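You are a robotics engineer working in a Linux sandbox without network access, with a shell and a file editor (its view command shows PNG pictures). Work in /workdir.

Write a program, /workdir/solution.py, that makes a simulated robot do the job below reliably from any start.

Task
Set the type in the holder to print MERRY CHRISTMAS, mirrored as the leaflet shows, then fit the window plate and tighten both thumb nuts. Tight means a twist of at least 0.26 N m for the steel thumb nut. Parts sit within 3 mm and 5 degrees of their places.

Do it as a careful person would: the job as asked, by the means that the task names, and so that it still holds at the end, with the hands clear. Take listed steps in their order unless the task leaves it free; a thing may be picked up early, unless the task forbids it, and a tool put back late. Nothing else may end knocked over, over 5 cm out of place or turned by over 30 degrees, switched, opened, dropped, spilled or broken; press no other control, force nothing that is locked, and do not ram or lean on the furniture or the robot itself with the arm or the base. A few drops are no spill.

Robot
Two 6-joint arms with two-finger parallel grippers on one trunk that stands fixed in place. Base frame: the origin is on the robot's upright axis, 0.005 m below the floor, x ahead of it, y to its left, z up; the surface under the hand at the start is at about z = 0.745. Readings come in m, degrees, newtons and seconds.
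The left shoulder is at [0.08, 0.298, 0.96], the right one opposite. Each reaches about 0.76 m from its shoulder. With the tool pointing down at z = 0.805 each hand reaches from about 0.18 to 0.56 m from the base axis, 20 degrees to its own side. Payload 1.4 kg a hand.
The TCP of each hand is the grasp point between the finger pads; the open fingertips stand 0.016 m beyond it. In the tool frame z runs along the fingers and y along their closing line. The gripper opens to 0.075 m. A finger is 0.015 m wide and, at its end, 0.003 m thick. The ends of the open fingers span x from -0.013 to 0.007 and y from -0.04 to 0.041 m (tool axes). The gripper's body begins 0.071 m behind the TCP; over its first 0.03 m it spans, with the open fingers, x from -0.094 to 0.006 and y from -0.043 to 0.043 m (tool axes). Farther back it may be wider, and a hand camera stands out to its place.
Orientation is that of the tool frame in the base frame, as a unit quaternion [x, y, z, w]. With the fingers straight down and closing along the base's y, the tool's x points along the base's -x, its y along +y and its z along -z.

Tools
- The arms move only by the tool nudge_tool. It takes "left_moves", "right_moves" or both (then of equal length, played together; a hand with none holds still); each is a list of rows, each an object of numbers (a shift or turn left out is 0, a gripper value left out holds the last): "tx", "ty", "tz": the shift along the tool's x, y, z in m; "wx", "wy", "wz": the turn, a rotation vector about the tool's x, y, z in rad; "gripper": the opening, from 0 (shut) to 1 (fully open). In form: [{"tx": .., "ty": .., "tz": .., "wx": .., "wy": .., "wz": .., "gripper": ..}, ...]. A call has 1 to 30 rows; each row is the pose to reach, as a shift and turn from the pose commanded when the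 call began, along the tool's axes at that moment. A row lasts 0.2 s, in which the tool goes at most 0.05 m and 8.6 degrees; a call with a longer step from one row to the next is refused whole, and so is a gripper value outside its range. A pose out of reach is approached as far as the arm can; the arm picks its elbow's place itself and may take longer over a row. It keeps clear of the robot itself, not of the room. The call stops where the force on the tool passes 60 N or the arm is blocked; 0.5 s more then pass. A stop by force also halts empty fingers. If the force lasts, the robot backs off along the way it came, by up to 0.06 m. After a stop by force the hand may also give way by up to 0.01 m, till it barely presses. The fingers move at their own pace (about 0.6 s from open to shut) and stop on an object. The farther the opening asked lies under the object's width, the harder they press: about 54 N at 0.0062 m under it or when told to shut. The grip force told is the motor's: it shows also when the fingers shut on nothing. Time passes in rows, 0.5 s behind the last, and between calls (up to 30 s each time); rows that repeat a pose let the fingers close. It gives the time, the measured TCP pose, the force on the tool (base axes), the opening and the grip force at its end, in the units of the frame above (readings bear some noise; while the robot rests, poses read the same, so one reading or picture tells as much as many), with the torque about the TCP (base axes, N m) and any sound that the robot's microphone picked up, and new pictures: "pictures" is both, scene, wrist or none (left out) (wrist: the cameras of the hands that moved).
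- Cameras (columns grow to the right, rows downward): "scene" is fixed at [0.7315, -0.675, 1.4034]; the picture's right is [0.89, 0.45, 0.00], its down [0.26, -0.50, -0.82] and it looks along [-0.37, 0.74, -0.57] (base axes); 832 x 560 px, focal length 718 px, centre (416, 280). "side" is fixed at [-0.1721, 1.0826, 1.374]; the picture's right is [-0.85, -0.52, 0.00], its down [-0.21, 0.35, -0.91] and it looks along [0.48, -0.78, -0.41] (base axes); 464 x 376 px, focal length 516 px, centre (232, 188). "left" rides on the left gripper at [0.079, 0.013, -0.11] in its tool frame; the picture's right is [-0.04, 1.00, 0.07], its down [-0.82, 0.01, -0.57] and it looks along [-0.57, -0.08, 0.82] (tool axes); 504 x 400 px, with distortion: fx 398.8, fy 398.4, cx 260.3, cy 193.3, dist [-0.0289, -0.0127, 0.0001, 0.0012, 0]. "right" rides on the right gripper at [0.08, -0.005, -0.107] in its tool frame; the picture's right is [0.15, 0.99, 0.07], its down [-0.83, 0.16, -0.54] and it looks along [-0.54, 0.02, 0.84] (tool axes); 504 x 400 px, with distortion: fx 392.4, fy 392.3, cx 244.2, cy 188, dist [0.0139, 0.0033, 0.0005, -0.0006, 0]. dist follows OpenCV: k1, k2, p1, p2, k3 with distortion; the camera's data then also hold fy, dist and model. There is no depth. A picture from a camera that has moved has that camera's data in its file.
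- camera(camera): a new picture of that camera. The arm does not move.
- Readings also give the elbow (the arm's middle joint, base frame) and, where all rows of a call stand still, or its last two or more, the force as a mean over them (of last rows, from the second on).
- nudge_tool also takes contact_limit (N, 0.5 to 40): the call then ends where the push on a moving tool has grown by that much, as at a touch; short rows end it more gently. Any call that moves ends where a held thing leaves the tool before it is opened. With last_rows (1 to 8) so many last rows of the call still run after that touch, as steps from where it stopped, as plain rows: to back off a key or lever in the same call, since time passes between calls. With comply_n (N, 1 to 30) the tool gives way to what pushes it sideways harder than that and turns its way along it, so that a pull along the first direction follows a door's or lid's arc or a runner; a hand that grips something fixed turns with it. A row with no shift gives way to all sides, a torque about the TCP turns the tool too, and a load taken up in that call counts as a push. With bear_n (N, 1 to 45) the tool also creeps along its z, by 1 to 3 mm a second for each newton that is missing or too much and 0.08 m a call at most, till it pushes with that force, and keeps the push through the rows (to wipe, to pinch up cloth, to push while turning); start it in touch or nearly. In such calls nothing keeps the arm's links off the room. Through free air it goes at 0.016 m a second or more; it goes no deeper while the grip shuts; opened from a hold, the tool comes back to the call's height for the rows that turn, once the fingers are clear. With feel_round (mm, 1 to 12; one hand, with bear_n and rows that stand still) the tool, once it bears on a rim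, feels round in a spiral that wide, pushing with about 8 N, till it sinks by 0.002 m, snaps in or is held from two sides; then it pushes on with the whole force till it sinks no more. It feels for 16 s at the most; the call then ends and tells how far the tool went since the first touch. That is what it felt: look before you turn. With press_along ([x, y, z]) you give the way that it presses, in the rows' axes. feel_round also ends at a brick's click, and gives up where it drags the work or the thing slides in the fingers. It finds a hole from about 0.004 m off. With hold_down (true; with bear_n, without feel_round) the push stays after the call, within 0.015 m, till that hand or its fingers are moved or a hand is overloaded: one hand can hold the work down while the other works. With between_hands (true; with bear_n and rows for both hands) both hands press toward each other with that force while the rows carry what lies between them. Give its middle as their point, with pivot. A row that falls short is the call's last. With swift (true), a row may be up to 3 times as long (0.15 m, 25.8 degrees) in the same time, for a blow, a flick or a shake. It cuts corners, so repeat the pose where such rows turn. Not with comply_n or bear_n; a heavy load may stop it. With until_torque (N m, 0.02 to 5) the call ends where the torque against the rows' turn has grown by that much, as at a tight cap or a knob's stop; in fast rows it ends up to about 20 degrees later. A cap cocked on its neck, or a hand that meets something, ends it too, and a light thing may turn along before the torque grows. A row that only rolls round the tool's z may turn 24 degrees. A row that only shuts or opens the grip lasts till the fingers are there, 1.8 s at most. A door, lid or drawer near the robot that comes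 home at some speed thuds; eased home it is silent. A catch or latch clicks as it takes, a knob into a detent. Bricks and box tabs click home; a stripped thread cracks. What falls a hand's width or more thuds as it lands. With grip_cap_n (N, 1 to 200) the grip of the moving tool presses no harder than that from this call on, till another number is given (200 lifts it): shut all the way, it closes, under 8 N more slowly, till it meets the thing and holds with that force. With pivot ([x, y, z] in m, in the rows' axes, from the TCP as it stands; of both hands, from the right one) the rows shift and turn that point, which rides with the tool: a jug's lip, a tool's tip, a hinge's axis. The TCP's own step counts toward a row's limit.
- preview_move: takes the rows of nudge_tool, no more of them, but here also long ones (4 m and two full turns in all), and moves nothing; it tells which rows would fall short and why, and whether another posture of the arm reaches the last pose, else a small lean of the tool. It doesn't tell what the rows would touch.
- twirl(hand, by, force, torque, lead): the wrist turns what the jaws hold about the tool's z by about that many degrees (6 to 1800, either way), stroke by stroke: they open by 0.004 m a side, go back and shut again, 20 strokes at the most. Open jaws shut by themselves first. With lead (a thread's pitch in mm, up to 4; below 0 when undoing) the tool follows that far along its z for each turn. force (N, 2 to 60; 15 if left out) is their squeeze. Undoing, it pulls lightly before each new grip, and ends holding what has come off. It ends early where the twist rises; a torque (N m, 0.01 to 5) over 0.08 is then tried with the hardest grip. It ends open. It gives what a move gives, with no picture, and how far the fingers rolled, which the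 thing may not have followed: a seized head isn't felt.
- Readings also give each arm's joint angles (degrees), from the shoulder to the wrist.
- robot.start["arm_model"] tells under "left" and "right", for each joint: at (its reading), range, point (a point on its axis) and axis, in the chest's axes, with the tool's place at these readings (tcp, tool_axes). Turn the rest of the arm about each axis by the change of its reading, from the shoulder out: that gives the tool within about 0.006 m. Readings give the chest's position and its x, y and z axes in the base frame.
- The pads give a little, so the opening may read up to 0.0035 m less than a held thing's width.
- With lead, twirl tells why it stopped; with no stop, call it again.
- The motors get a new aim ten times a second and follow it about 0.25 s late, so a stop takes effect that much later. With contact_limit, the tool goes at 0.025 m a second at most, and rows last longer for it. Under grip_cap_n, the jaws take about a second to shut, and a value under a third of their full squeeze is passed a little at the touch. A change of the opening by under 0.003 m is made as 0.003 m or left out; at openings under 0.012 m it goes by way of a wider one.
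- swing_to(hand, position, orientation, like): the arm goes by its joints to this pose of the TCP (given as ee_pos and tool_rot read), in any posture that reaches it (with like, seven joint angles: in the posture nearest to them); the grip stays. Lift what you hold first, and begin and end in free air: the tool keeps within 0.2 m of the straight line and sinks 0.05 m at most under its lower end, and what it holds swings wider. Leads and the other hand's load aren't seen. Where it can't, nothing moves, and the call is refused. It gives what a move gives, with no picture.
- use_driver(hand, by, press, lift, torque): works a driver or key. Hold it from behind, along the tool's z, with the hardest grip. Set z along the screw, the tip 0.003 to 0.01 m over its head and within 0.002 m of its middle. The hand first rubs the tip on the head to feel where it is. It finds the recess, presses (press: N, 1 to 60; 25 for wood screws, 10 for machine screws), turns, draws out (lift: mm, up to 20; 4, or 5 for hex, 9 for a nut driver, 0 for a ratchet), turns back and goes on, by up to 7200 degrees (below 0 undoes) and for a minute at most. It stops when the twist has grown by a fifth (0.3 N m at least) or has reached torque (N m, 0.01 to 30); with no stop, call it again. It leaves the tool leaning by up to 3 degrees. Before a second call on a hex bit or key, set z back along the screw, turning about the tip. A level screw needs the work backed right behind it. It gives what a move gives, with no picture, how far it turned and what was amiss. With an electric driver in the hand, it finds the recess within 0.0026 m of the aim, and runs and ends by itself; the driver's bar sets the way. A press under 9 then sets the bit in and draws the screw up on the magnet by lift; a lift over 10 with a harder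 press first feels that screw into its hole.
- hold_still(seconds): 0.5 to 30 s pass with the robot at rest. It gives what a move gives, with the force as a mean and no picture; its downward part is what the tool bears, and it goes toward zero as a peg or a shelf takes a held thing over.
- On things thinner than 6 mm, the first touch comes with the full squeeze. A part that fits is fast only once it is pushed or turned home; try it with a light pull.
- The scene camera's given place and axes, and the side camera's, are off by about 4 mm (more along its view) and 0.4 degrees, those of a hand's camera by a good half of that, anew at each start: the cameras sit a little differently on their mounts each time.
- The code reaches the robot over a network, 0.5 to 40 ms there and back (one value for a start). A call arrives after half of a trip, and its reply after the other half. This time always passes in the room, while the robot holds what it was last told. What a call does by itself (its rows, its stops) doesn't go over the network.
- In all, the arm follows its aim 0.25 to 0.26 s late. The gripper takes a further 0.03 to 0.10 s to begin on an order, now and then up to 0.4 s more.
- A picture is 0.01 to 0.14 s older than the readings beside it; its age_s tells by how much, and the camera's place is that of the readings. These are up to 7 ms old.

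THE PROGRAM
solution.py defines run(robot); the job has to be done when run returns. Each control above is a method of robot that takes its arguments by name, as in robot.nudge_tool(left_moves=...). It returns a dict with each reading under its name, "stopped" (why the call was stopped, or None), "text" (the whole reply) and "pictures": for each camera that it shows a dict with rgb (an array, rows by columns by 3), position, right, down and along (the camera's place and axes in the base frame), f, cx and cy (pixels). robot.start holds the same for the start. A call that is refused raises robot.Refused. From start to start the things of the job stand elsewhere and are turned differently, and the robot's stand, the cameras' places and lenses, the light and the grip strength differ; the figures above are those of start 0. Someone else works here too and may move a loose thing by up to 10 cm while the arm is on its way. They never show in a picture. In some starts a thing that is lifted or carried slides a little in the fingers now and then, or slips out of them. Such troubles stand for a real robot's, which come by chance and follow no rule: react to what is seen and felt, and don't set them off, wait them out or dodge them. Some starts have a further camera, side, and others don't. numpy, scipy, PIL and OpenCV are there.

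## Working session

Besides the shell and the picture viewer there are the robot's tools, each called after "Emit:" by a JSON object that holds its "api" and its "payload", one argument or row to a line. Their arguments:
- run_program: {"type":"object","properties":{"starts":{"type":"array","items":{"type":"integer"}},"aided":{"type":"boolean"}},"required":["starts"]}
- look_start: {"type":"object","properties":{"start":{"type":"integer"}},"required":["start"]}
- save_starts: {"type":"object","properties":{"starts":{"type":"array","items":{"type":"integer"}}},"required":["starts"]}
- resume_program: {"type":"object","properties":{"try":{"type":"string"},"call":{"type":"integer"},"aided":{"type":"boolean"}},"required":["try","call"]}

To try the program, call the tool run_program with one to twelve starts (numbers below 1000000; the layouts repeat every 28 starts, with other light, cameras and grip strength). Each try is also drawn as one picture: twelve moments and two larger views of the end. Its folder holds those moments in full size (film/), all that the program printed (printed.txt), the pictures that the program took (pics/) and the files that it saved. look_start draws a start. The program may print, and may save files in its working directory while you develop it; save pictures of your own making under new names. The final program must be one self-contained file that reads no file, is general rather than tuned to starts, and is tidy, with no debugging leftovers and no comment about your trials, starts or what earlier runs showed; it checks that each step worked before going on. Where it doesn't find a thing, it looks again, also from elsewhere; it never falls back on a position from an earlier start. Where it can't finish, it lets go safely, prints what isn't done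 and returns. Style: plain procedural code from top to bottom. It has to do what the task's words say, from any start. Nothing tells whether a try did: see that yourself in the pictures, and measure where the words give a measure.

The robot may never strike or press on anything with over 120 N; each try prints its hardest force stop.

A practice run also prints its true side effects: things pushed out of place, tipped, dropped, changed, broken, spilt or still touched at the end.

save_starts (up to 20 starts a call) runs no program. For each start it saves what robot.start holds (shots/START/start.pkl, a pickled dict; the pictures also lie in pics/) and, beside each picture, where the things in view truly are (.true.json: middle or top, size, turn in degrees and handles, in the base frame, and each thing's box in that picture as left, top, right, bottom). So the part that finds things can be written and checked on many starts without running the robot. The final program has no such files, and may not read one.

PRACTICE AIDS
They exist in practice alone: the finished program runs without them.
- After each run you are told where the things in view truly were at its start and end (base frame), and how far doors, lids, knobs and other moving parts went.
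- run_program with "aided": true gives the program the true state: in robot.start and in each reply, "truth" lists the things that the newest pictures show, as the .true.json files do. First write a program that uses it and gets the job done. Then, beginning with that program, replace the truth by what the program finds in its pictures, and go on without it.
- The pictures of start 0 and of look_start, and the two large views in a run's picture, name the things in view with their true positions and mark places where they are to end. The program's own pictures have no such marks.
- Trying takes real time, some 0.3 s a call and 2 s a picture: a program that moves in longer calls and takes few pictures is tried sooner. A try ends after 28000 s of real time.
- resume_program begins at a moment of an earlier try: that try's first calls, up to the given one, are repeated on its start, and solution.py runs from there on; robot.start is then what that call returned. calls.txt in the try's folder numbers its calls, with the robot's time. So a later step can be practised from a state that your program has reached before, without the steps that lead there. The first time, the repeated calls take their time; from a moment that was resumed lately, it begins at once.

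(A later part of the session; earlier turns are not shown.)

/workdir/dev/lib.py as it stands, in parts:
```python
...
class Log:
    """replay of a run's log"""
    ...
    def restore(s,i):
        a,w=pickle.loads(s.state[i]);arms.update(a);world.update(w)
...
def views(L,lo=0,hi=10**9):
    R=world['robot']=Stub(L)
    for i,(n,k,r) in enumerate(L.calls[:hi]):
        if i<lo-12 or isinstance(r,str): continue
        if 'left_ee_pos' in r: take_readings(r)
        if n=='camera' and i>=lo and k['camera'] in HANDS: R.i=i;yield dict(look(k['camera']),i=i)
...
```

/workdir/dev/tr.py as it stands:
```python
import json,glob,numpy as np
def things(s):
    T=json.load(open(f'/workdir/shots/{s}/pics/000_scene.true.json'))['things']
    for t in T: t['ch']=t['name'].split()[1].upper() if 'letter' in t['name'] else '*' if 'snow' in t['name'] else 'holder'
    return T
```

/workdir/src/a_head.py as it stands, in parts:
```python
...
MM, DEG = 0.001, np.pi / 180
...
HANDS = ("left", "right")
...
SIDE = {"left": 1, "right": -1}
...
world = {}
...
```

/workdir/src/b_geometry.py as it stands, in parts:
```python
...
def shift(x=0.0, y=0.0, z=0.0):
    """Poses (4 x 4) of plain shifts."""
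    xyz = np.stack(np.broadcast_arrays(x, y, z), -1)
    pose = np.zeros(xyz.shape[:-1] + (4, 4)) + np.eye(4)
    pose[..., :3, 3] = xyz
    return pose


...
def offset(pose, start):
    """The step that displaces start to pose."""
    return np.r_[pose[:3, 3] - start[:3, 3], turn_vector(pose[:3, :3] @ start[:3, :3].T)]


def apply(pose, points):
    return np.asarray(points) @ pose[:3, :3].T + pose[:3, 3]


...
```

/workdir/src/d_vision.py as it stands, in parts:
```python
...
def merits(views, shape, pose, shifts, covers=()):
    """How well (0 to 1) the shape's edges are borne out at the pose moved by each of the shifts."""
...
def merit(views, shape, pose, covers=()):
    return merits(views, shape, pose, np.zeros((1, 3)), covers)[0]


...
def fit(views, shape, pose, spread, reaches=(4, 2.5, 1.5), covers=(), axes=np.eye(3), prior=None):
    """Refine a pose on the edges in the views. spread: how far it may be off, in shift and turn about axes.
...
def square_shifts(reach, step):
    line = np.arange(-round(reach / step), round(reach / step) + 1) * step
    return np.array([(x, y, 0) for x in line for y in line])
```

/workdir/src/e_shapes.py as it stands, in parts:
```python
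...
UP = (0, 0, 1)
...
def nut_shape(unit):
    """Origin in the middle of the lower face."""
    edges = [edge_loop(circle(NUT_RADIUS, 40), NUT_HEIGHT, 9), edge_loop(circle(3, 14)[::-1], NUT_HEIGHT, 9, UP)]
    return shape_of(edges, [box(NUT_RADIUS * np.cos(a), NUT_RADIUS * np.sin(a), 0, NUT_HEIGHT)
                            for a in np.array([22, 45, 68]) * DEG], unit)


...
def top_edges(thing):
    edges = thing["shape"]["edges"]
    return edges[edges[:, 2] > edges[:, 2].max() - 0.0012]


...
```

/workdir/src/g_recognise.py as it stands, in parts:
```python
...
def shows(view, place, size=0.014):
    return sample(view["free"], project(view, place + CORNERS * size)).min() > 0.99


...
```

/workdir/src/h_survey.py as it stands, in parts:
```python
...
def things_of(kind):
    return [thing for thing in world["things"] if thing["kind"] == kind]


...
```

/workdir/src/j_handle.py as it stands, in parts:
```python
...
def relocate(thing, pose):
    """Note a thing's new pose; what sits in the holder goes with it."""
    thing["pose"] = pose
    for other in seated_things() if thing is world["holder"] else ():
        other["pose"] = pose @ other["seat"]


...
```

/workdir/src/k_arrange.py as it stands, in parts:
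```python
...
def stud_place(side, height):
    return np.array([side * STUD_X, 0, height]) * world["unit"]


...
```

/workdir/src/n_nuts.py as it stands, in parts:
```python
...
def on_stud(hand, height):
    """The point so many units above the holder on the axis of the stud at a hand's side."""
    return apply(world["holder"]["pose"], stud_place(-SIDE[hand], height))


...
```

View /tmp/a.png

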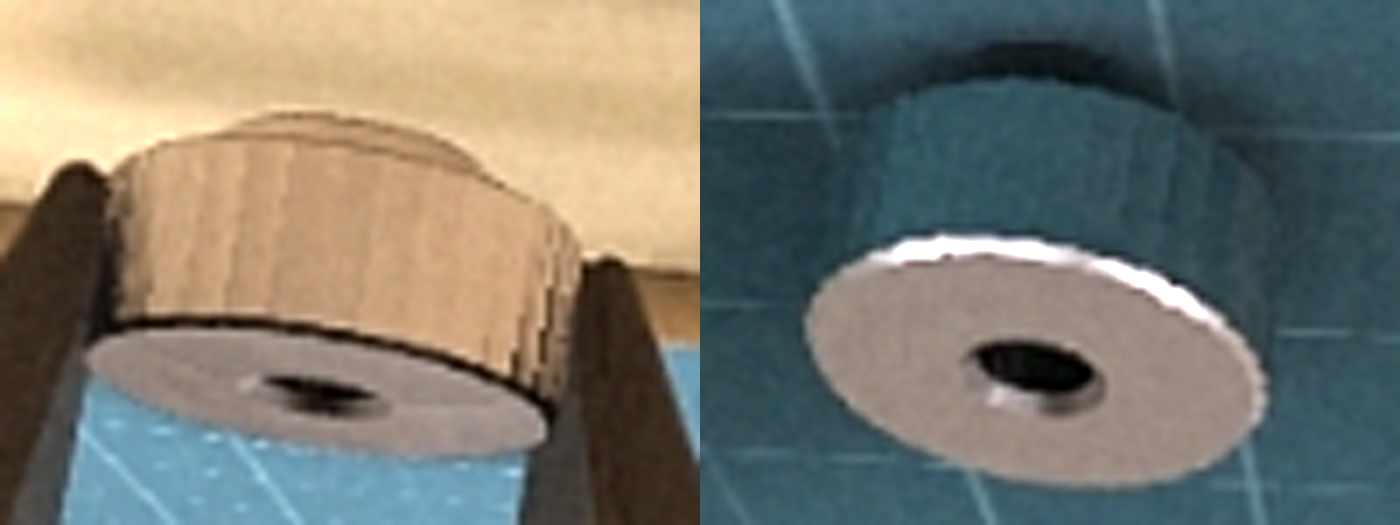

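```bash
cd /workdir/dev && cat > b5.py <<'E'
from lib import *
import lib
lib.dbg=lambda *a:None
L=Log('024_start1');R={h:[] for h in HANDS}
for st in [k for k in sorted(L.state) if k>=361]:
    L.restore(st);u=world['unit'];H=world['holder'];P0=H['pose']
    for v in list(views(L,st-6,st))[-2:]:
        relocate(H,P0);pl=world['plate'];cov=[(t['shape']['boxes'],t['pose']) for t in things_of('block')]+[(nut_shape(u*1.2)['boxes'],shift(*on_stud(h,8))) for h in HANDS]
        P,_=fit([v],dict(pl['shape'],edges=top_edges(pl)),P0,(.003,.003,.003,.01,.01,.02),(3,2,1.5),cov)
        Q,_=fit([v],H['shape'],P0,(.003,.003,.003,.01,.01,.02),(3,2,1.5),cov+[(pl['shape']['boxes'],P0)])
        for h in HANDS:
            sh=nut_shape(u*.985);S=shift(*apply(P,stud_place(-SIDE[h],4)))
            if not shows(v,S[:3,3]+[0,0,.014]): continue
            shifts=(square_shifts(0.001,0.0005)[:,None]+np.arange(0.001,0.015,0.0005)[:,None]*UP).reshape(-1,3)
            S=shift(*shifts[merits([v],sh,S,shifts).argmax()])@S
            S,_=fit([v],sh,S,(.003,.003,.003,.001,.001,.001),(2,1.5))
            c=apply(inv(P),apply(S,(0,0,9.85*u)))/u;e=apply(inv(P),v['pose'][:3,3])/u;d=(e-c)/norm(e-c);R[h].append((c,d))
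            if st<430: print(st,v['hand'],h,c,d,round(merit([v],sh,S),2),offset(inv(Q)@P,np.eye(4))/np.repeat((MM,DEG),3))
for h in HANDS:
    A=sum(np.eye(3)-np.outer(d,d) for c,d in R[h]);b=sum((np.eye(3)-np.outer(d,d))@c for c,d in R[h]);print(h,len(R[h]),np.linalg.solve(A,b),np.sqrt(np.diag(inv(A))))
E
python b5.py
```

```text
361 right left [-115.18    0.64   18.29] [0.48 0.29 0.83] 0.66 [ 1.28 -0.02 -2.13 -0.96  0.7   0.6 ]
361 right right [114.    -2.08  28.77] [-0.19  0.34  0.92] 0.41 [ 1.28 -0.02 -2.13 -0.96  0.7   0.6 ]
361 left left [-116.82    0.31   17.27] [ 0.11 -0.51  0.85] 0.62 [ 0.05 -0.37 -0.94 -0.55  0.68  0.34]
386 left left [-113.37    0.47   22.  ] [ 0.37 -0.36  0.86] 0.57 [ 1.55  0.01 -2.31  0.64  0.32  0.52]
386 left right [114.16   1.13  22.97] [-0.44 -0.35  0.83] 0.82 [ 1.55  0.01 -2.31  0.64  0.32  0.52]
401 right left [-115.42   -0.25   17.88] [0.48 0.3  0.83] 0.65 [ 1.74 -0.86  0.62 -0.56 -0.5  -0.15]
401 right right [114.24  -2.56  27.24] [-0.19  0.35  0.92] 0.49 [ 1.74 -0.86  0.62 -0.56 -0.5  -0.15]
401 left left [-116.59   -0.19   18.33] [ 0.11 -0.51  0.85] 0.63 [-0.36 -0.66 -0.22 -0.43  0.55  0.28]
426 left left [-113.21   -1.32   22.87] [ 0.38 -0.36  0.85] 0.58 [ 1.48  0.58 -2.56  0.61  0.12  0.06]
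426 left right [113.84   1.08  23.4 ] [-0.43 -0.36  0.83] 0.83 [ 1.48  0.58 -2.56  0.61  0.12  0.06]
left 21 [-115.7    -0.18   18.1 ] [0.28 0.24 0.47]
right 14 [113.75  -0.77  24.99] [0.36 0.4  0.93]
```

```bash
cd /workdir && wc -l src/*.py && cat src/a_head.py src/b_geometry.py src/c_motion.py
```

```text
    55 src/a_head.py
   150 src/b_geometry.py
   227 src/c_motion.py
   216 src/d_vision.py
   136 src/e_shapes.py
   133 src/f_calibrate.py
   247 src/g_recognise.py
   136 src/h_survey.py
   163 src/i_plan.py
   171 src/j_handle.py
   144 src/k_arrange.py
   206 src/l_type.py
   137 src/m_plate.py
   232 src/n_nuts.py
    34 src/o_run.py
  2387 total
"""Set the type MERRY CHRISTMAS in its holder, fit the window plate and tighten both thumb nuts."""
import contextlib
import functools
import itertools

import cv2
import numpy as np
from numpy.lib.stride_tricks import sliding_window_view
from numpy.linalg import inv, norm
from scipy.optimize import least_squares
from scipy.spatial.transform import Rotation

MM, DEG = 0.001, np.pi / 180

# The far and the near row, each from the robot's right to its left, as the leaflet shows them. * is a snowflake.
ROWS = ("*MERRY*", "CHRISTMAS")
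# The twist for the nuts, in N m at the motor: the 0.26 asked for, and a margin for the wrist's friction.
TIGHT = 0.45

# The robot. Both arms are reckoned with the same joint signs, from an upright upper arm and a level forearm.
HANDS = ("left", "right")
OTHER = {"left": "right", "right": "left"}
SIDE = {"left": 1, "right": -1}
SHOULDER = {hand: np.array([0.06, 0.3 * SIDE[hand], 0.96]) for hand in HANDS}
JOINT_AXES = (2, 1, 1, 1, 0, 2)
LINKS = np.array([[0.02, 0, 0], [0, 0, 0.264], [0.245, 0, 0.06], [0, 0, -0.074], [0, 0, 0], [-0.044, 0, -0.1663]])
JOINT_RANGE = np.array([[-140, -86, -74, -176, -86, -116], [140, 116, 83, -4, 86, 116]]) * DEG
LINK_MASS = (0, 1.3, 1.0, 0.45, 0.4, 0.6)
LINK_CENTRE = np.array([[0, 0, 0], [0, 0, 0.13], [0.12, 0, 0.03], [0.04, 0, -0.074], [0, 0, -0.035], [0, 0, -0.076]])
SAG = np.array([0, 0.06, -0.03, 0.55, 0.75, 0]) * DEG
PLAY = np.array([0.14, 0.04, 0.02, 0.02, 0.04, 0.06]) * DEG
LAG = np.array([0.1, 0.1, 0.07, 0.26, 0.27, 0.26])
FRICTION = np.array([0.6, 0.55, 0.55, 0.87, 0.93, 0.9]) * DEG
LOAD_FRICTION = np.array([0, 0.12, 0.1, 0, 0, 0]) * DEG
DROOP = np.array([0, -0.029, -0.025, 0, 0, 0]) * DEG
STIFFNESS = np.array([70, 60, 70, 5, 5, 5])
ERROR_SPREAD = np.r_[0.003, 0.003, 0.012, np.array([0.2, 0.3, 0.6, 0.3, 0.4, 0.6, 4, 3, 4]) * DEG, [0.25] * 6]
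MOUNT_SPREAD = np.repeat((0.002, 0.25 * DEG), 3)
FULL_OPENING, GAPE = 0.075, 0.014
TIP, PADS = np.array([0, 0, 0.016]), np.array([-0.002, 0, 0.016])
WEIGHTS = {"block": 0.06, "nut": 0.4, "plate": 1.3}

# The work is reckoned in a frame in which the mat's top has this height; each arm is calibrated to that frame.
MAT_TOP = 0.748
TABLE_TOP = MAT_TOP - 0.008
TRAVEL_HEIGHT = MAT_TOP + 0.09

arms = {}
world = {}


class Unfinished(Exception):
    """A step of the job could not be done."""


# ---------------------------------------------------------------- geometry

def turn(vector):
    """Rotation matrices of rotation vectors."""
    vector = np.asarray(vector, float)
    return Rotation.from_rotvec(vector.reshape(-1, 3)).as_matrix().reshape(vector.shape[:-1] + (3, 3))


def turn_vector(matrix):
    return Rotation.from_matrix(matrix).as_rotvec()


def shift(x=0.0, y=0.0, z=0.0):
    """Poses (4 x 4) of plain shifts."""
    xyz = np.stack(np.broadcast_arrays(x, y, z), -1)
    pose = np.zeros(xyz.shape[:-1] + (4, 4)) + np.eye(4)
    pose[..., :3, 3] = xyz
    return pose


def spin(axis, angle):
    """Poses (4 x 4) of plain turns about axis 0, 1 or 2."""
    a, b = (axis + 1) % 3, (axis + 2) % 3
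    pose = np.zeros(np.shape(angle) + (4, 4)) + np.eye(4)
    pose[..., a, a] = pose[..., b, b] = np.cos(angle)
    pose[..., b, a] = np.sin(angle)
    pose[..., a, b] = -np.sin(angle)
    return pose


def pose_of(position, axes):
    pose = np.eye(4)
    pose[:3, :3], pose[:3, 3] = axes, position
    return pose


def displaced(pose, step):
    """The pose shifted by step[:3] and turned about its own origin by step[3:]."""
    return pose_of(pose[:3, 3] + step[:3], turn(step[3:]) @ pose[:3, :3])


def offset(pose, start):
    """The step that displaces start to pose."""
    return np.r_[pose[:3, 3] - start[:3, 3], turn_vector(pose[:3, :3] @ start[:3, :3].T)]


def apply(pose, points):
    return np.asarray(points) @ pose[:3, :3].T + pose[:3, 3]


def heading(pose):
    return np.arctan2(pose[..., 1, 0], pose[..., 0, 0])


def wrap(angle, period=2 * np.pi):
    return (angle + period / 2) % period - period / 2


def tool_pose(position, yaw, pitch):
    """Fingers down, closing across the direction yaw and leaning along it by pitch."""
    return shift(*position) @ spin(2, yaw) @ spin(1, np.pi - pitch)


# ---------------------------------------------------------------- the arms' kinematics

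def joint_frames(hand, q):
    """The frame of each of the six joints, and last that of the tool."""
    frames, pose = [], shift(*SHOULDER[hand])
    for j in range(6):
        pose = pose @ spin(JOINT_AXES[j], q[..., j])
        frames.append(pose)
        pose = pose @ shift(*LINKS[j])
    return frames + [pose @ spin(1, np.pi)]


def forward(hand, q):
    return joint_frames(hand, q)[-1]


def jacobian(hand, q, point=(0, 0, 0)):
    """Shift and turn of a point of the tool for each joint's turn."""
    frames = joint_frames(hand, q)
    axes = np.stack([frame[..., :3, axis] for frame, axis in zip(frames, JOINT_AXES)], -1)
    levers = (frames[-1] @ np.r_[point, 1])[..., :3, None] - np.stack([frame[..., :3, 3] for frame in frames[:6]], -1)
    return np.concatenate([np.cross(axes, levers, axis=-2), axes], -2)


def inverse(hand, pose):
    """Joint angles of tool poses; for one that is too far the arm is all but straight."""
    axes = pose[..., :3, :3] * [-1, 1, -1]
    wrist = pose[..., :3, 3] - axes @ LINKS[5] - SHOULDER[hand]
    azimuth = np.arctan2(wrist[..., 1], wrist[..., 0])
    local = spin(2, -azimuth)[..., :3, :3] @ axes
    pitch = np.arctan2(local[..., 0, 2], local[..., 2, 2])
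    side = -np.arcsin(np.clip(local[..., 1, 2], -1, 1))
    roll = np.arctan2(local[..., 1, 0], local[..., 1, 1])
    out = np.hypot(wrist[..., 0], wrist[..., 1]) - LINKS[0, 0] - LINKS[3, 2] * np.sin(pitch)
    up = wrist[..., 2] - LINKS[3, 2] * np.cos(pitch)
    upper, fore = LINKS[1, 2], norm(LINKS[2])
    cosine = (out ** 2 + up ** 2 - upper ** 2 - fore ** 2) / (2 * upper * fore)
    bend = np.arccos(np.clip(cosine, -1, np.cos(2 * DEG)))
    lift = np.arctan2(out, up) - np.arctan2(fore * np.sin(bend), upper + fore * np.cos(bend))
    elbow = bend - np.arctan2(LINKS[2, 0], LINKS[2, 2])
    return np.stack([azimuth, lift, elbow, pitch - lift - elbow, side, roll], -1)


def weight_torque(hand, q):
    """Roughly what the arm's own weight asks of each joint."""
    frames = joint_frames(hand, q)
    torque, mass, moment = np.zeros(np.shape(q)), 0.0, 0.0
    for j in range(5, 0, -1):
        mass += LINK_MASS[j]
        moment = moment + LINK_MASS[j] * (frames[j] @ np.r_[LINK_CENTRE[j], 1])[..., :2]
        lever, axis = moment - mass * frames[j][..., :2, 3], frames[j][..., :2, JOINT_AXES[j]]
        torque[..., j] = 9.81 * (lever[..., 0] * axis[..., 1] - lever[..., 1] * axis[..., 0])
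    return torque


def joint_errors(hand, q, errors):
    """What the joints are off by besides their fixed offsets: their sag, and a correction in the readings that
    makes up for the wrist's offsets at the tool and fades as the elbow straightens."""
    correction = np.array([0.227 * errors[9], -0.19 * errors[10], 0.0035 - 0.035 * errors[9], 0, -0.6 * DEG, 0])
    step = correction + np.zeros(np.shape(q))
    step[..., :3] += np.cross(correction[3:], forward(hand, q)[..., :3, 3] - [0.5, 0, MAT_TOP])
    change = np.linalg.solve(jacobian(hand, q), step[..., None])[..., 0]
    change *= 8 * DEG / np.maximum(np.abs(change).max(-1, keepdims=True), 8 * DEG)
    return change + SAG * (1 + errors[12:18]) * weight_torque(hand, q)


def true_pose(hand, q, errors):
    """Where the tool truly is at the readings q. errors: of the arm's base (6), joints (6) and sag (6)."""
    q = q + errors[6:12]
    return base_error(errors) @ forward(hand, q + joint_errors(hand, q, errors))


def base_error(errors):
    return displaced(shift(0.5, 0, MAT_TOP), errors[:6]) @ shift(-0.5, 0, -MAT_TOP)


def readings_for(hand, pose, rounds=4):
    """The joint readings at which the tool truly has these poses, and their room to the limits."""
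    errors = arms[hand]["errors"]
    true = q = inverse(hand, inv(base_error(errors)) @ pose)
    for _ in range(rounds):
        q = true - joint_errors(hand, np.clip(q, *JOINT_RANGE), errors)
    q = q - errors[6:12]
    room = np.minimum(q - JOINT_RANGE[0], JOINT_RANGE[1] - q).min(-1)
    return q, np.minimum(room, true[..., 2] - JOINT_RANGE[0, 2])


# ---------------------------------------------------------------- the hands' shape

def finger_points():
    """Points all over one finger, from its inner face at y = 0."""
    points = []
    for depth in np.r_[0:32:4, 34:91:8] * MM:
        flare = np.interp(depth, (0, 0.03, 0.05, 0.06, 0.066), (0.0055, 0.033, 0.054, 0.072, 0.094))
        thickness = np.interp(depth, (0, 0.028, 0.07), (0.002, 0.007, 0.022))
        points += [(x, y, TIP[2] - depth) for x in np.linspace(-flare, 0.006, 4 + int(flare / 0.011))
                   for y in (0, thickness)]
    return np.array(points)


FINGER = finger_points()
CORNERS = np.array(list(itertools.product((-1, 1), repeat=3)))
CAMERA_BODY = np.vstack([CORNERS * 0.577, np.eye(3), -np.eye(3)]) * [0.014, 0.02, 0.014] + [0.008, 0, -0.02]
GRIPPER_BODY = CORNERS * [0.05, 0.043, 0.015] - [0.044, 0, 0.086]


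def fingers(width):
    return [(FINGER + [0, width / 2, 0]) * [1, side, 1] for side in (1, -1)]


def hand_points(hand, width):
    return np.vstack(fingers(width) + [arms[hand]["camera"][:3, 3] + CAMERA_BODY, GRIPPER_BODY])


def hand_places(hand, poses, width):
    return hand_points(hand, width) @ np.swapaxes(poses[..., :3, :3], -1, -2) + poses[..., None, :3, 3]


def body_room(hand, q):
    """How far the hand, taken as three balls, is from the robot's pedestal and from its shoulder."""
    x, y, z, _ = np.moveaxis(forward(hand, q) @ [[-0.014, 0.088, -0.042], [0] * 3, [-0.02, -0.125, -0.077], [1] * 3], -2, 0)
    pedestal = np.hypot(np.maximum(x - 0.158, 0), np.maximum(z - 0.853, 0))
    shoulder = norm([x - SHOULDER[hand][0], y - SHOULDER[hand][1], np.maximum(z - 0.967, 0)], axis=0) - 0.065
    return (np.minimum(pedestal, shoulder) - [0.052, 0.021, 0.076]).min(-1)


def lowest(hand, poses, width=FULL_OPENING):
    return (poses[..., 2, :3] @ hand_points(hand, width).T).min(-1) + poses[..., 2, 3]


# ---------------------------------------------------------------- moving

def take_readings(reply):
    for hand in HANDS:
        arm, side = arms[hand], SIDE[hand]
        q = (np.delete(reply[hand + "_joint angles"], 2) - [0, 0, 90, 90, 90, 0]) * DEG * [-side, 1, 1, 1, side, side]
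        slope = jacobian(hand, q)[:3]
        miss = reply[hand + "_ee_pos"] - forward(hand, q)[:3, 3]
        arm["q"] = q = q + slope.T @ np.linalg.solve(slope @ slope.T + 0.01 * np.eye(3), miss)
        arm["links"] = np.clip(arm.get("links", q), q - PLAY, q + PLAY)
        arm["width"] = reply[hand + "_gripper_width"]
        arm["held"] = arm.get("held") if arm["width"] > 0.002 else None
    return reply


def tool(hand):
    return true_pose(hand, arms[hand]["links"], arms[hand]["errors"])


def swing(hand, pose):
    """Go to a pose as the motors read it; this also makes the commanded pose known."""
    take_readings(world["robot"].swing_to(hand=hand, position=pose[:3, 3].tolist(),
                                          orientation=Rotation.from_matrix(pose[:3, :3]).as_quat().tolist()))
    arms[hand].update(command=pose, aim=inverse(hand, pose), unsure=False)


def command(hand, joint_rows, width=None, **options):
    """Give the motors a list of aims, one for each row."""
    arm, poses = arms[hand], []
    if arm["unsure"]:
        with contextlib.suppress(world["robot"].Refused):
            swing(hand, arm["command"])
    for pose in forward(hand, np.asarray(joint_rows)):
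        last = poses[-1] if poses else arm["command"]
        step = offset(pose, last)
        parts = 1 + int(max(norm(step[:3]) / 0.049, norm(step[3:]) / (8.4 * DEG)))
        poses += [displaced(last, step * (k + 1) / parts) for k in range(parts)]
    while poses:
        back, rows = inv(arm["command"]), []
        while poses and len(rows) < 30:
            step = offset(back @ poses[0], np.eye(4))
            if norm(step[3:]) > 3.05:
                break
            rows.append(dict(zip(("tx", "ty", "tz", "wx", "wy", "wz"), step.round(7).tolist())))
            arm["command"] = poses.pop(0)
        if width is not None:
            rows[0]["gripper"] = float(np.clip(width / FULL_OPENING, 0, 1))
        reply = take_readings(world["robot"].nudge_tool(**{hand + "_moves": rows}, **options))
        if reply["stopped"] or "out of reach" in reply["text"]:
            arm.update(command=forward(hand, arm["q"]), aim=arm["q"], unsure=True)
            return reply
    arm["aim"] = np.array(joint_rows[-1])
    return reply


def dead_band(hand, q):
    """The middle and the half width of the band of aims in which friction keeps each joint still."""
    arm, load = arms[hand], weight_torque(hand, q)
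    back, forth = arm["drag"]
    middle = DROOP * load + (back + forth) / 2
    if arm["held"]:
        middle += WEIGHTS[arm["held"]["kind"]] * jacobian(hand, q, arm["hold"][:3, 3])[..., 2, :] / STIFFNESS
    return middle, FRICTION + LOAD_FRICTION * np.abs(load) + (forth - back) / 2


def follow(hand, path, width=None):
    """Lead the joints along a path, one point a row, aiming ahead by their friction and lag."""
    path = np.vstack([arms[hand]["q"], path])
    speed = np.gradient(np.vstack([path[0], path, path[-1]]), axis=0)[1:-1] / 0.2
    middle, friction = dead_band(hand, path)
    rows = path + middle + friction * np.tanh(speed / (0.1 * DEG)) + LAG * speed
    return command(hand, np.clip(np.vstack([rows, path[-1] + middle[-1]]), *JOINT_RANGE), width)


def grip(hand, width, force=200):
    """Open or shut the fingers while the arm stays as it is."""
    command(hand, [arms[hand]["aim"]] * 3, width, grip_cap_n=force)
    return arms[hand]["width"]


def miss_of(hand, links, goal, point):
    there = shift(*point)
    return offset(goal @ there, true_pose(hand, links, arms[hand]["errors"]) @ there)


def step_to(hand, goal, slack, point=TIP, pace=0.006, width=None):
    """One short move. The big joints stick and slip, so it uses as few of them as the slack allows.

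    slack: how far the point may end off sideways and in height, and the tool in tilt and in yaw."""
    arm, allowed = arms[hand], np.repeat(slack, (2, 1, 2, 1))
    for big in ((), (1,), (0,), (0, 1), (1, 2), (0, 1, 2)):
        joints, links = list(big) + [3, 4, 5], arm["links"].copy()
        for _ in range(3):
            slope = jacobian(hand, links + arm["errors"][6:12], point)[:, joints] / allowed[:, None]
            pull = slope.T @ (miss_of(hand, links, goal, point) / allowed)
            links[joints] += np.linalg.solve(slope.T @ slope + 100 * np.eye(len(joints)), pull)
        if np.abs(miss_of(hand, links, goal, point) / allowed).max() < 0.8:
            break
    change = links - arm["links"]
    start, moving = arm["q"], np.abs(change) > 0.03 * DEG
    target = np.clip(np.where(moving, links + PLAY * np.sign(change), start), *JOINT_RANGE)
    rows = 1 + int(max(norm(miss_of(hand, arm["links"], goal, point)[:3]), 0.1 * np.abs(change).max()) / pace)
    follow(hand, np.linspace(start, target, rows + 1)[1:], width)
    return target - start, arm["q"] - start


def steer(hand, goal, slack, point=TIP, tries=6, touching=False):
    """Bring the tool to a pose close by. What it learns of the joints' friction is kept unless it touches something."""
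    arm, drag = arms[hand], arms[hand]["drag"]
    for count in range(tries + 1):
        there = np.all(np.abs(miss_of(hand, arm["links"], goal, point)) < np.repeat(slack, (2, 1, 2, 1)))
        dbg("   steer", miss_of(hand, arm["links"], goal, point) / np.repeat((MM, DEG), 3))
        if there or count == tries:
            arm["drag"] = drag if touching else arm["drag"]
            return there
        wanted, got = step_to(hand, goal, slack, point)
        short = np.clip(wanted - got, -0.4 * DEG, 0.4 * DEG) * [wanted < -0.05 * DEG, wanted > 0.05 * DEG]
        arm["drag"] = np.clip(arm["drag"] + 0.3 * short, -0.6 * DEG, 0.6 * DEG)


def ramp(count):
    """How much of a move is done after each row, for one that takes so many rows at full speed."""
    rows = np.arange(int(count) + 3)
    progress = np.cumsum(np.minimum(np.minimum(rows + 1, rows[::-1] + 0.4), 3))
    return progress / progress[-1]


def raised(hand, pose):
    """The pose lifted clear of everything on the table; far out, it also comes a little nearer."""
    lift = max(TRAVEL_HEIGHT - lowest(hand, pose), 0)
    inward = (SHOULDER[hand] - pose[:3, 3]) * [1, 1, 0]
    poses = shift(*(np.linspace(0, lift, 6)[:, None] * inward / norm(inward) + [0, 0, lift]).T) @ pose
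    return poses[np.minimum(readings_for(hand, poses)[1], 10 * DEG).argmax()]


def travel(hand, goal, width=None):
    """Up, across above the things, and down to the goal."""
    arm, start = arms[hand], tool(hand)
    up = readings_for(hand, np.linspace(start, raised(hand, start), 4))[0]
    down = readings_for(hand, np.linspace(raised(hand, goal), goal, 4))[0]
    across = np.linspace(up[-1], down[0], 12)[1:-1]
    poses = true_pose(hand, across, arm["errors"])
    points = hand_places(hand, poses, FULL_OPENING)
    if arm["held"]:
        points = np.hstack([points, [apply(pose @ arm["hold"], arm["held"]["shape"]["corners"]) for pose in poses]])
    lift = np.maximum(TRAVEL_HEIGHT - points[..., 2], 1.3 * (0.015 - leaflet_room(points)) if "leaflet" in world else 0)
    across[:, 1] -= np.maximum(lift / np.maximum(norm((points - SHOULDER[hand])[..., :2], axis=2), 0.2), 0).max(1)
    path = np.clip(np.vstack([arm["q"], up[1:], across, down]), *JOINT_RANGE)
    poses = forward(hand, path)
    steps = np.array([offset(b, a) for a, b in zip(poses, poses[1:])])
    effort = np.max([norm(steps[:, :3] / [0.04, 0.04, 0.02], axis=1), norm(steps[:, 3:], axis=1) / (6.5 * DEG),
                     np.abs(np.diff(path, axis=0)).max(1) / (8 * DEG)], axis=0)
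    effort = np.r_[0, np.cumsum(effort + 1e-6)]
    progress = effort[-1] * ramp(effort[-1])
    follow(hand, np.array([np.interp(progress, effort, joint) for joint in path.T]).T, width)
    arm.update(links=arm["q"], drag=0.6 * arm["drag"])


def rest_pose(hand):
    return tool_pose((0.24, 0.53 * SIDE[hand], 0.92), 40 * DEG * SIDE[hand], 10 * DEG)


def work_with(hand):
    """Get the other hand out of the way."""
    other = OTHER[hand]
    if norm(offset(rest_pose(other), tool(other))[:3]) > 0.05:
        travel(other, rest_pose(other))


def wake(robot):
    world.clear()
    world.update(robot=robot, unit=1.03 * MM, things=[], reserved=[], failed=[], sightings=[])
    for hand in HANDS:
        picture = robot.start["pictures"][hand]
        axes = Rotation.from_matrix(np.c_[picture["right"], picture["down"], picture["along"]]).as_matrix()
        read = pose_of(robot.start[hand + "_ee_pos"], Rotation.from_quat(robot.start[hand + "_tool_rot"]).as_matrix())
        mount = inv(read) @ pose_of(picture["position"], axes)
        arms[hand] = {"mount": mount, "camera": mount, "errors": np.zeros(18), "drag": np.zeros((2, 6)),
                      "optics": optics_of(picture)}
    for hand in HANDS:
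        swing(hand, rest_pose(hand))
    take_readings(robot.hold_still(seconds=0.5))
```

```bash
cd /workdir && cat src/n_nuts.py src/o_run.py dev/r1.py dev/build.py
```

```text
# ---------------------------------------------------------------- the thumb nuts

def upright_grips(nut):
    return [(grip_pose(nut["pose"][:3, 3] + [0, 0, 0.0065], spin(2, yaw * DEG)[:3, 1], 0), 2 * NUT_RADIUS * world["unit"], 0)
            for yaw in range(0, 360, 15)]


def nut_of(hand):
    """The nut on the stud at a hand's side, or None."""
    return next((thing for thing in seated_things() if thing.get("stud") == hand), None)


def on_stud(hand, height):
    """The point so many units above the holder on the axis of the stud at a hand's side."""
    return apply(world["holder"]["pose"], stud_place(-SIDE[hand], height))


def upright(tips, yaw):
    """Tool poses straight down with the fingers' ends round given points."""
    return shift(*np.transpose(tips)) @ spin(2, yaw) @ spin(1, np.pi) @ shift(*-PADS)


def pads_of(hand):
    return apply(tool(hand), PADS)


def yaw_of(hand):
    return heading(tool(hand) @ spin(1, np.pi))


def stroke_ends(hand):
    """The yaws at which a clockwise stroke of up to 160 degrees round the hand's stud begins and ends."""
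    yaws = np.arange(170, -171, -2) * DEG
    q, room = readings_for(hand, upright(on_stud(hand, NUT_HEIGHT), yaws))
    yaws = yaws[(room > 7 * DEG) & (body_room(hand, q) > 0.012)]
    if len(yaws) < 45:
        raise Unfinished("a stud is out of reach")
    middle, half = (yaws[0] + yaws[-1]) / 2, min((yaws[0] - yaws[-1]) / 2, 80 * DEG)
    return middle + half, middle - half


def roll_to(hand, tips, yaw):
    """Turn the upright hand about its own axis while the fingers' ends go to a point."""
    start, first = pads_of(hand), yaw_of(hand)
    shares = ramp(abs(yaw - first) / (7.2 * DEG))
    path = upright(start + np.minimum(4 * shares, 1)[:, None] * (tips - start), first + shares * (yaw - first))
    follow(hand, readings_for(hand, path)[0])


def start_nut(hand):
    """Feel for the stud's tip with the held nut, slip the nut over it and give it a first turn. Tells whether it did."""
    holder, nut, arm, unit = world["holder"], arms[hand]["held"], arms[hand], world["unit"]
    tip, yaw = stud_place(-SIDE[hand], STUD_HEIGHT), -25 * DEG * SIDE[hand]

    def at(ahead, aside, up):
        axes = spin(2, yaw - heading(holder["pose"]))
        return shift(*tip) @ axes @ shift(ahead * MM, aside * MM, up * unit) @ spin(2, heading(spin(1, np.pi) @ arm["hold"]))

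    def sees_both(reach, level):
        view = see_held(hand)
        return view and confirm(view, holder, reach, level)

    if not (carry(hand, holder["pose"] @ at(0, 6, 14)) and sees_both(0.01, False)):
        return False
    line_up(hand, at(0, 6, 4), (0.001, 0.0015, 1 * DEG, 3 * DEG), tries=3)
    sinks(hand, at(0, 6, -5))
    arm["hold"] = arm["hold"] @ shift(0, 0, tip[2] - over_holder(hand)[2, 3])
    for ahead, aside in [(0, 0)] + circle(1.3, 6)[::2] + circle(1.3, 6)[1::2] + circle(2.4, 8):
        rise_to(hand, tip[2] + 0.004)
        if not sees_both(0.003, True):
            return False
        line_up(hand, at(ahead, aside, 2), (0.0005, 0.001, 1 * DEG, 3 * DEG))
        if sinks(hand, at(ahead, aside, -5.5)):
            roll_to(hand, pads_of(hand) - [0, 0, 0.004], stroke_ends(hand)[1])
            nut.update(stud=hand, seat=at(0, 0, -5.5))
            let_go(hand)
            return True
    rise_to(hand, tip[2] + 0.015)
    return False


def place_nuts():
    """Start a nut on each stud."""
    holder = world["holder"]
    for _ in range(16):
        hands, nuts = [hand for hand in HANDS if not nut_of(hand)], loose_things(["nut"])
        if not hands:
            return
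        bring_holder_near()
        yaws = spin(2, np.arange(0, 360, 30) * DEG)
        plans = [(plan_move(nut, upright_grips(nut), shift(*on_stud(hand, STUD_HEIGHT)) @ yaws, 0, [hand], [holder]), nut)
                 for hand in hands for nut in nuts if nut["pose"][2, 2] > 0.995]
        plan, nut = min((one for one in plans if one[0]), key=lambda one: one[0]["cost"], default=(None, None))
        if plan:
            hand = plan["hand"]
            if not (take(nut, plan) and start_nut(hand) or set_aside(hand)):
                find_again(nut)
            see_holder()
            mark("nut")
        elif not make_ready(nuts):
            find_all_again()
    raise Unfinished("the thumb nuts did not go on")


def press(hand, force, twist=0.0):
    """Have the motors press the fingers' ends down and twist them clockwise."""
    arm = arms[hand]
    torque = jacobian(hand, arm["q"], PADS).T @ (0, 0, -force, 0, 0, -twist)
    middle, friction = dead_band(hand, arm["q"])
    aim = arm["q"] + middle + torque / STIFFNESS + friction * np.tanh(torque / 0.2)
    command(hand, [*np.linspace(arm["aim"], aim, 4)[1:], aim])


def twist_of(hand):
    """The clockwise twist that the last joint bears beyond its friction."""
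    return STIFFNESS[5] * (arms[hand]["q"][5] - arms[hand]["aim"][5] - FRICTION[5])


def open_round_nut(hand, gape=GAPE):
    grip(hand, 2 * NUT_RADIUS * world["unit"] + gape)


def stand_on_plate(hand, force):
    """Bring the fingers loosely round the nut on the hand's stud and press their ends on the plate. Tells if it did."""
    yaw = -10 * DEG * SIDE[hand]
    travel(hand, upright(on_stud(hand, 45), yaw), FULL_OPENING)
    if not confirm(look(hand), world["holder"], 0.014):
        return False
    glide(hand, upright(on_stud(hand, 11), yaw), width=2 * NUT_RADIUS * world["unit"] + GAPE)
    steer(hand, upright(on_stud(hand, 9), yaw), (0.001, 0.002, 1.5 * DEG, 4 * DEG), PADS, tries=3)
    open_round_nut(hand, 0.003)
    glide(hand, upright(on_stud(hand, 0), yaw), 0.004)
    press(hand, force)
    dbg("  standing", hand, (pads_of(hand) - on_stud(hand, PLATE_THICKNESS)) / MM)
    return pads_of(hand)[2] < on_stud(hand, PLATE_THICKNESS + 6)[2]


def grasp_nut(hand, home, yaw, force):
    """Turn the open fingers to a yaw round a point of the nut's axis, and grip. Tells whether they hold the nut."""
    roll_to(hand, home, yaw)
    steer(hand, upright(home, yaw), (0.0015, 0.0013, 2 * DEG, 4 * DEG), PADS, tries=2, touching=True)
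    return abs(grip(hand, 0, force) - 2 * NUT_RADIUS * world["unit"] + 0.001) < 0.003


def run_down(hand, home, strokes):
    """Turn the nut with a grip so light that it slips once the nut is down. Gives the point that the hand went round."""
    first, last = stroke_ends(hand)
    for _ in range(strokes):
        if not grasp_nut(hand, home, first, 10):
            break
        start = pads_of(hand)
        roll_to(hand, np.r_[home[:2], start[2] - 0.001], last)
        end, twist = pads_of(hand), twist_of(hand)
        dbg("  stroke", twist, arms[hand]["width"] / MM, (start - home) / MM, (end - home) / MM, pads_of(OTHER[hand]) / MM)
        if twist > 0.06 or arms[hand]["width"] < 0.015:
            break
        home = np.r_[(start + end)[:2] / 2, home[2]]
        open_round_nut(hand)
    return home


def twist_home(hand):
    """Twist the gripped nut on for as long as it resists. Tells whether it then bore the twist of a tight nut."""
    twists = []
    while len(twists) < 14 and (len(twists) < 2 or 0.13 < max(twists[-2:]) and min(twists[-2:]) < TIGHT):
        press(hand, 6, 1.15 * TIGHT)
        twists.append(twist_of(hand))
        dbg("  twist", twists[-1], yaw_of(hand) / DEG, arms[hand]["width"] / MM, pads_of(hand) / MM, pads_of(OTHER[hand]) / MM)
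    press(hand, 0)
    return min(twists[-2:]) > TIGHT


def screw_down(hand):
    """Run the nut on the hand's stud down and twist it. Tells whether it is tight."""
    first, last = stroke_ends(hand)
    home = np.r_[on_stud(hand, 0)[:2], pads_of(hand)[2] + 0.0035]
    for strokes in (9, 3, 3, 3, 3, 3, 3):
        open_round_nut(hand)
        home = run_down(hand, home, strokes)
        open_round_nut(hand)
        mark("down")
        if not grasp_nut(hand, home, 0.6 * first + 0.4 * last, 200):
            break
        if twist_home(hand):
            return True
    return False


def nut_height(hand):
    """Look how high above the plate the nut on the hand's stud is. Gives None if none is there."""
    holder, shape, unit = world["holder"], nut_of(hand)["shape"], world["unit"]
    work_with(hand)
    travel(hand, upright(on_stud(hand, 50), 0), FULL_OPENING)
    view = look(hand)
    confirm(view, holder)
    shape = dict(shape, edges=np.vstack([shape["edges"], edge_loop(circle(NUT_RADIUS * unit, 40), 0, 1)]))
    shifts = (square_shifts(0.001, 0.0005)[:, None] + np.arange(-0.002, 0.015, 0.0005)[:, None] * UP).reshape(-1, 3)
    scores = merits([view], shape, shift(*on_stud(hand, PLATE_THICKNESS)), shifts)
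    dbg("  NUT", hand, scores.max(), shifts[scores.argmax()] / MM)
    return shifts[scores.argmax(), 2] if scores.max() > 0.28 else None


def tighten(hand):
    """Tighten the nut on the hand's stud while the other hand holds the holder down, and look how it then sits."""
    nut = nut_of(hand)
    work_with(OTHER[hand])
    tight = stand_on_plate(OTHER[hand], 18) and stand_on_plate(hand, 3) and screw_down(hand)
    for one in (hand, OTHER[hand]):
        if pads_of(one)[2] < on_stud(one, 30)[2]:
            press(one, 0)
            open_round_nut(one)
            glide(one, above(tool(one), 0.045), 0.012)
    see_holder()
    height = nut_height(hand)
    nut["tight"] = tight and (height or 0) < 0.006
    if height is None and not tight:
        find_again(nut)
    mark("tightened")


def tighten_nuts():
    for _ in range(7):
        place_nuts()
        hands = [hand for hand in HANDS if not nut_of(hand).get("tight")]
        if not hands:
            return
        for hand in hands:
            if nut_of(OTHER[hand]):
                tighten(hand)
    raise Unfinished("a thumb nut is not tight")


# ---------------------------------------------------------------- the job

def find_parts():
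    for hand in HANDS:
        calibrate(hand)
    survey()
    dbg("FOUND", "".join(t["sign"] or "?" for t in things_of("block")), len(things_of("nut")), world["plate"]["merit"])


def clear_hands():
    """Put down whatever is held, open the fingers and take both hands away from the work."""
    for hand in HANDS:
        if arms[hand]["held"]:
            set_aside(hand)
        elif lowest(hand, tool(hand)) < TRAVEL_HEIGHT - 0.02:
            let_go(hand, 0.006)
    for hand in HANDS:
        travel(hand, rest_pose(hand))


def run(robot):
    steps = [("finding the parts", find_parts), ("setting the type", set_type), ("fitting the plate", fit_plate),
             ("tightening the thumb nuts", tighten_nuts)]
    wake(robot)
    try:
        while steps:
            steps[0][1]()
            mark(steps[0][0])
            print("Done:", steps.pop(0)[0])
    except (Unfinished, robot.Refused) as trouble:
        print(f"Not done: {', '.join(name for name, _ in steps)} ({trouble})")
    clear_hands()


def run(robot):
    restore(robot);world.setdefault('failed',[])
    for h in HANDS: arms[h].setdefault('unsure',False)
    if 'seat' not in world['plate']: fit_plate();print('plate');mark('plate on')
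    tighten_nuts();print('tight')
    clear_hands()
"""build.py [final] [extra.py] [state=RUN:CALL ...]"""
import sys,glob,re,pickle,base64,zlib
s=''.join(open(f).read() for f in sorted(glob.glob('/workdir/src/*.py')))
if 'final' in sys.argv:
    s=re.sub(r'^ *(dbg|mark)\(.*\n','',s,flags=re.M).rstrip()+'\n'
else:
    S={}
    for a in sys.argv[1:]:
        if a.startswith('state='):
            r,c=a[6:].split(':');S[a[6:]]=base64.b64encode(zlib.compress(pickle.load(open(f'/workdir/runs/{r}/log.pkl','rb'))[2][int(c)]))
        else: s+=open(a).read()
    if S: s+=f'''
def restore(robot):
    import pickle,base64,zlib
    S={{k:pickle.loads(zlib.decompress(base64.b64decode(v))) for k,v in {S!r}.items()}}
    r=robot.hold_still(seconds=0.5)
    k=min(S,key=lambda k:sum(norm(forward(h,S[k][0][h]['q'])[:3,3]-r[h+'_ee_pos']) for h in HANDS))
    a,w=S[k];arms.update(a);world.update(w);world['robot']=robot;take_readings(r);return k
'''
    s+=open('/workdir/dev/logwrap.py').read()
compile(s,'solution.py','exec');open('/workdir/solution.py','w').write(s);print(len(s.splitlines()),'lines')
```

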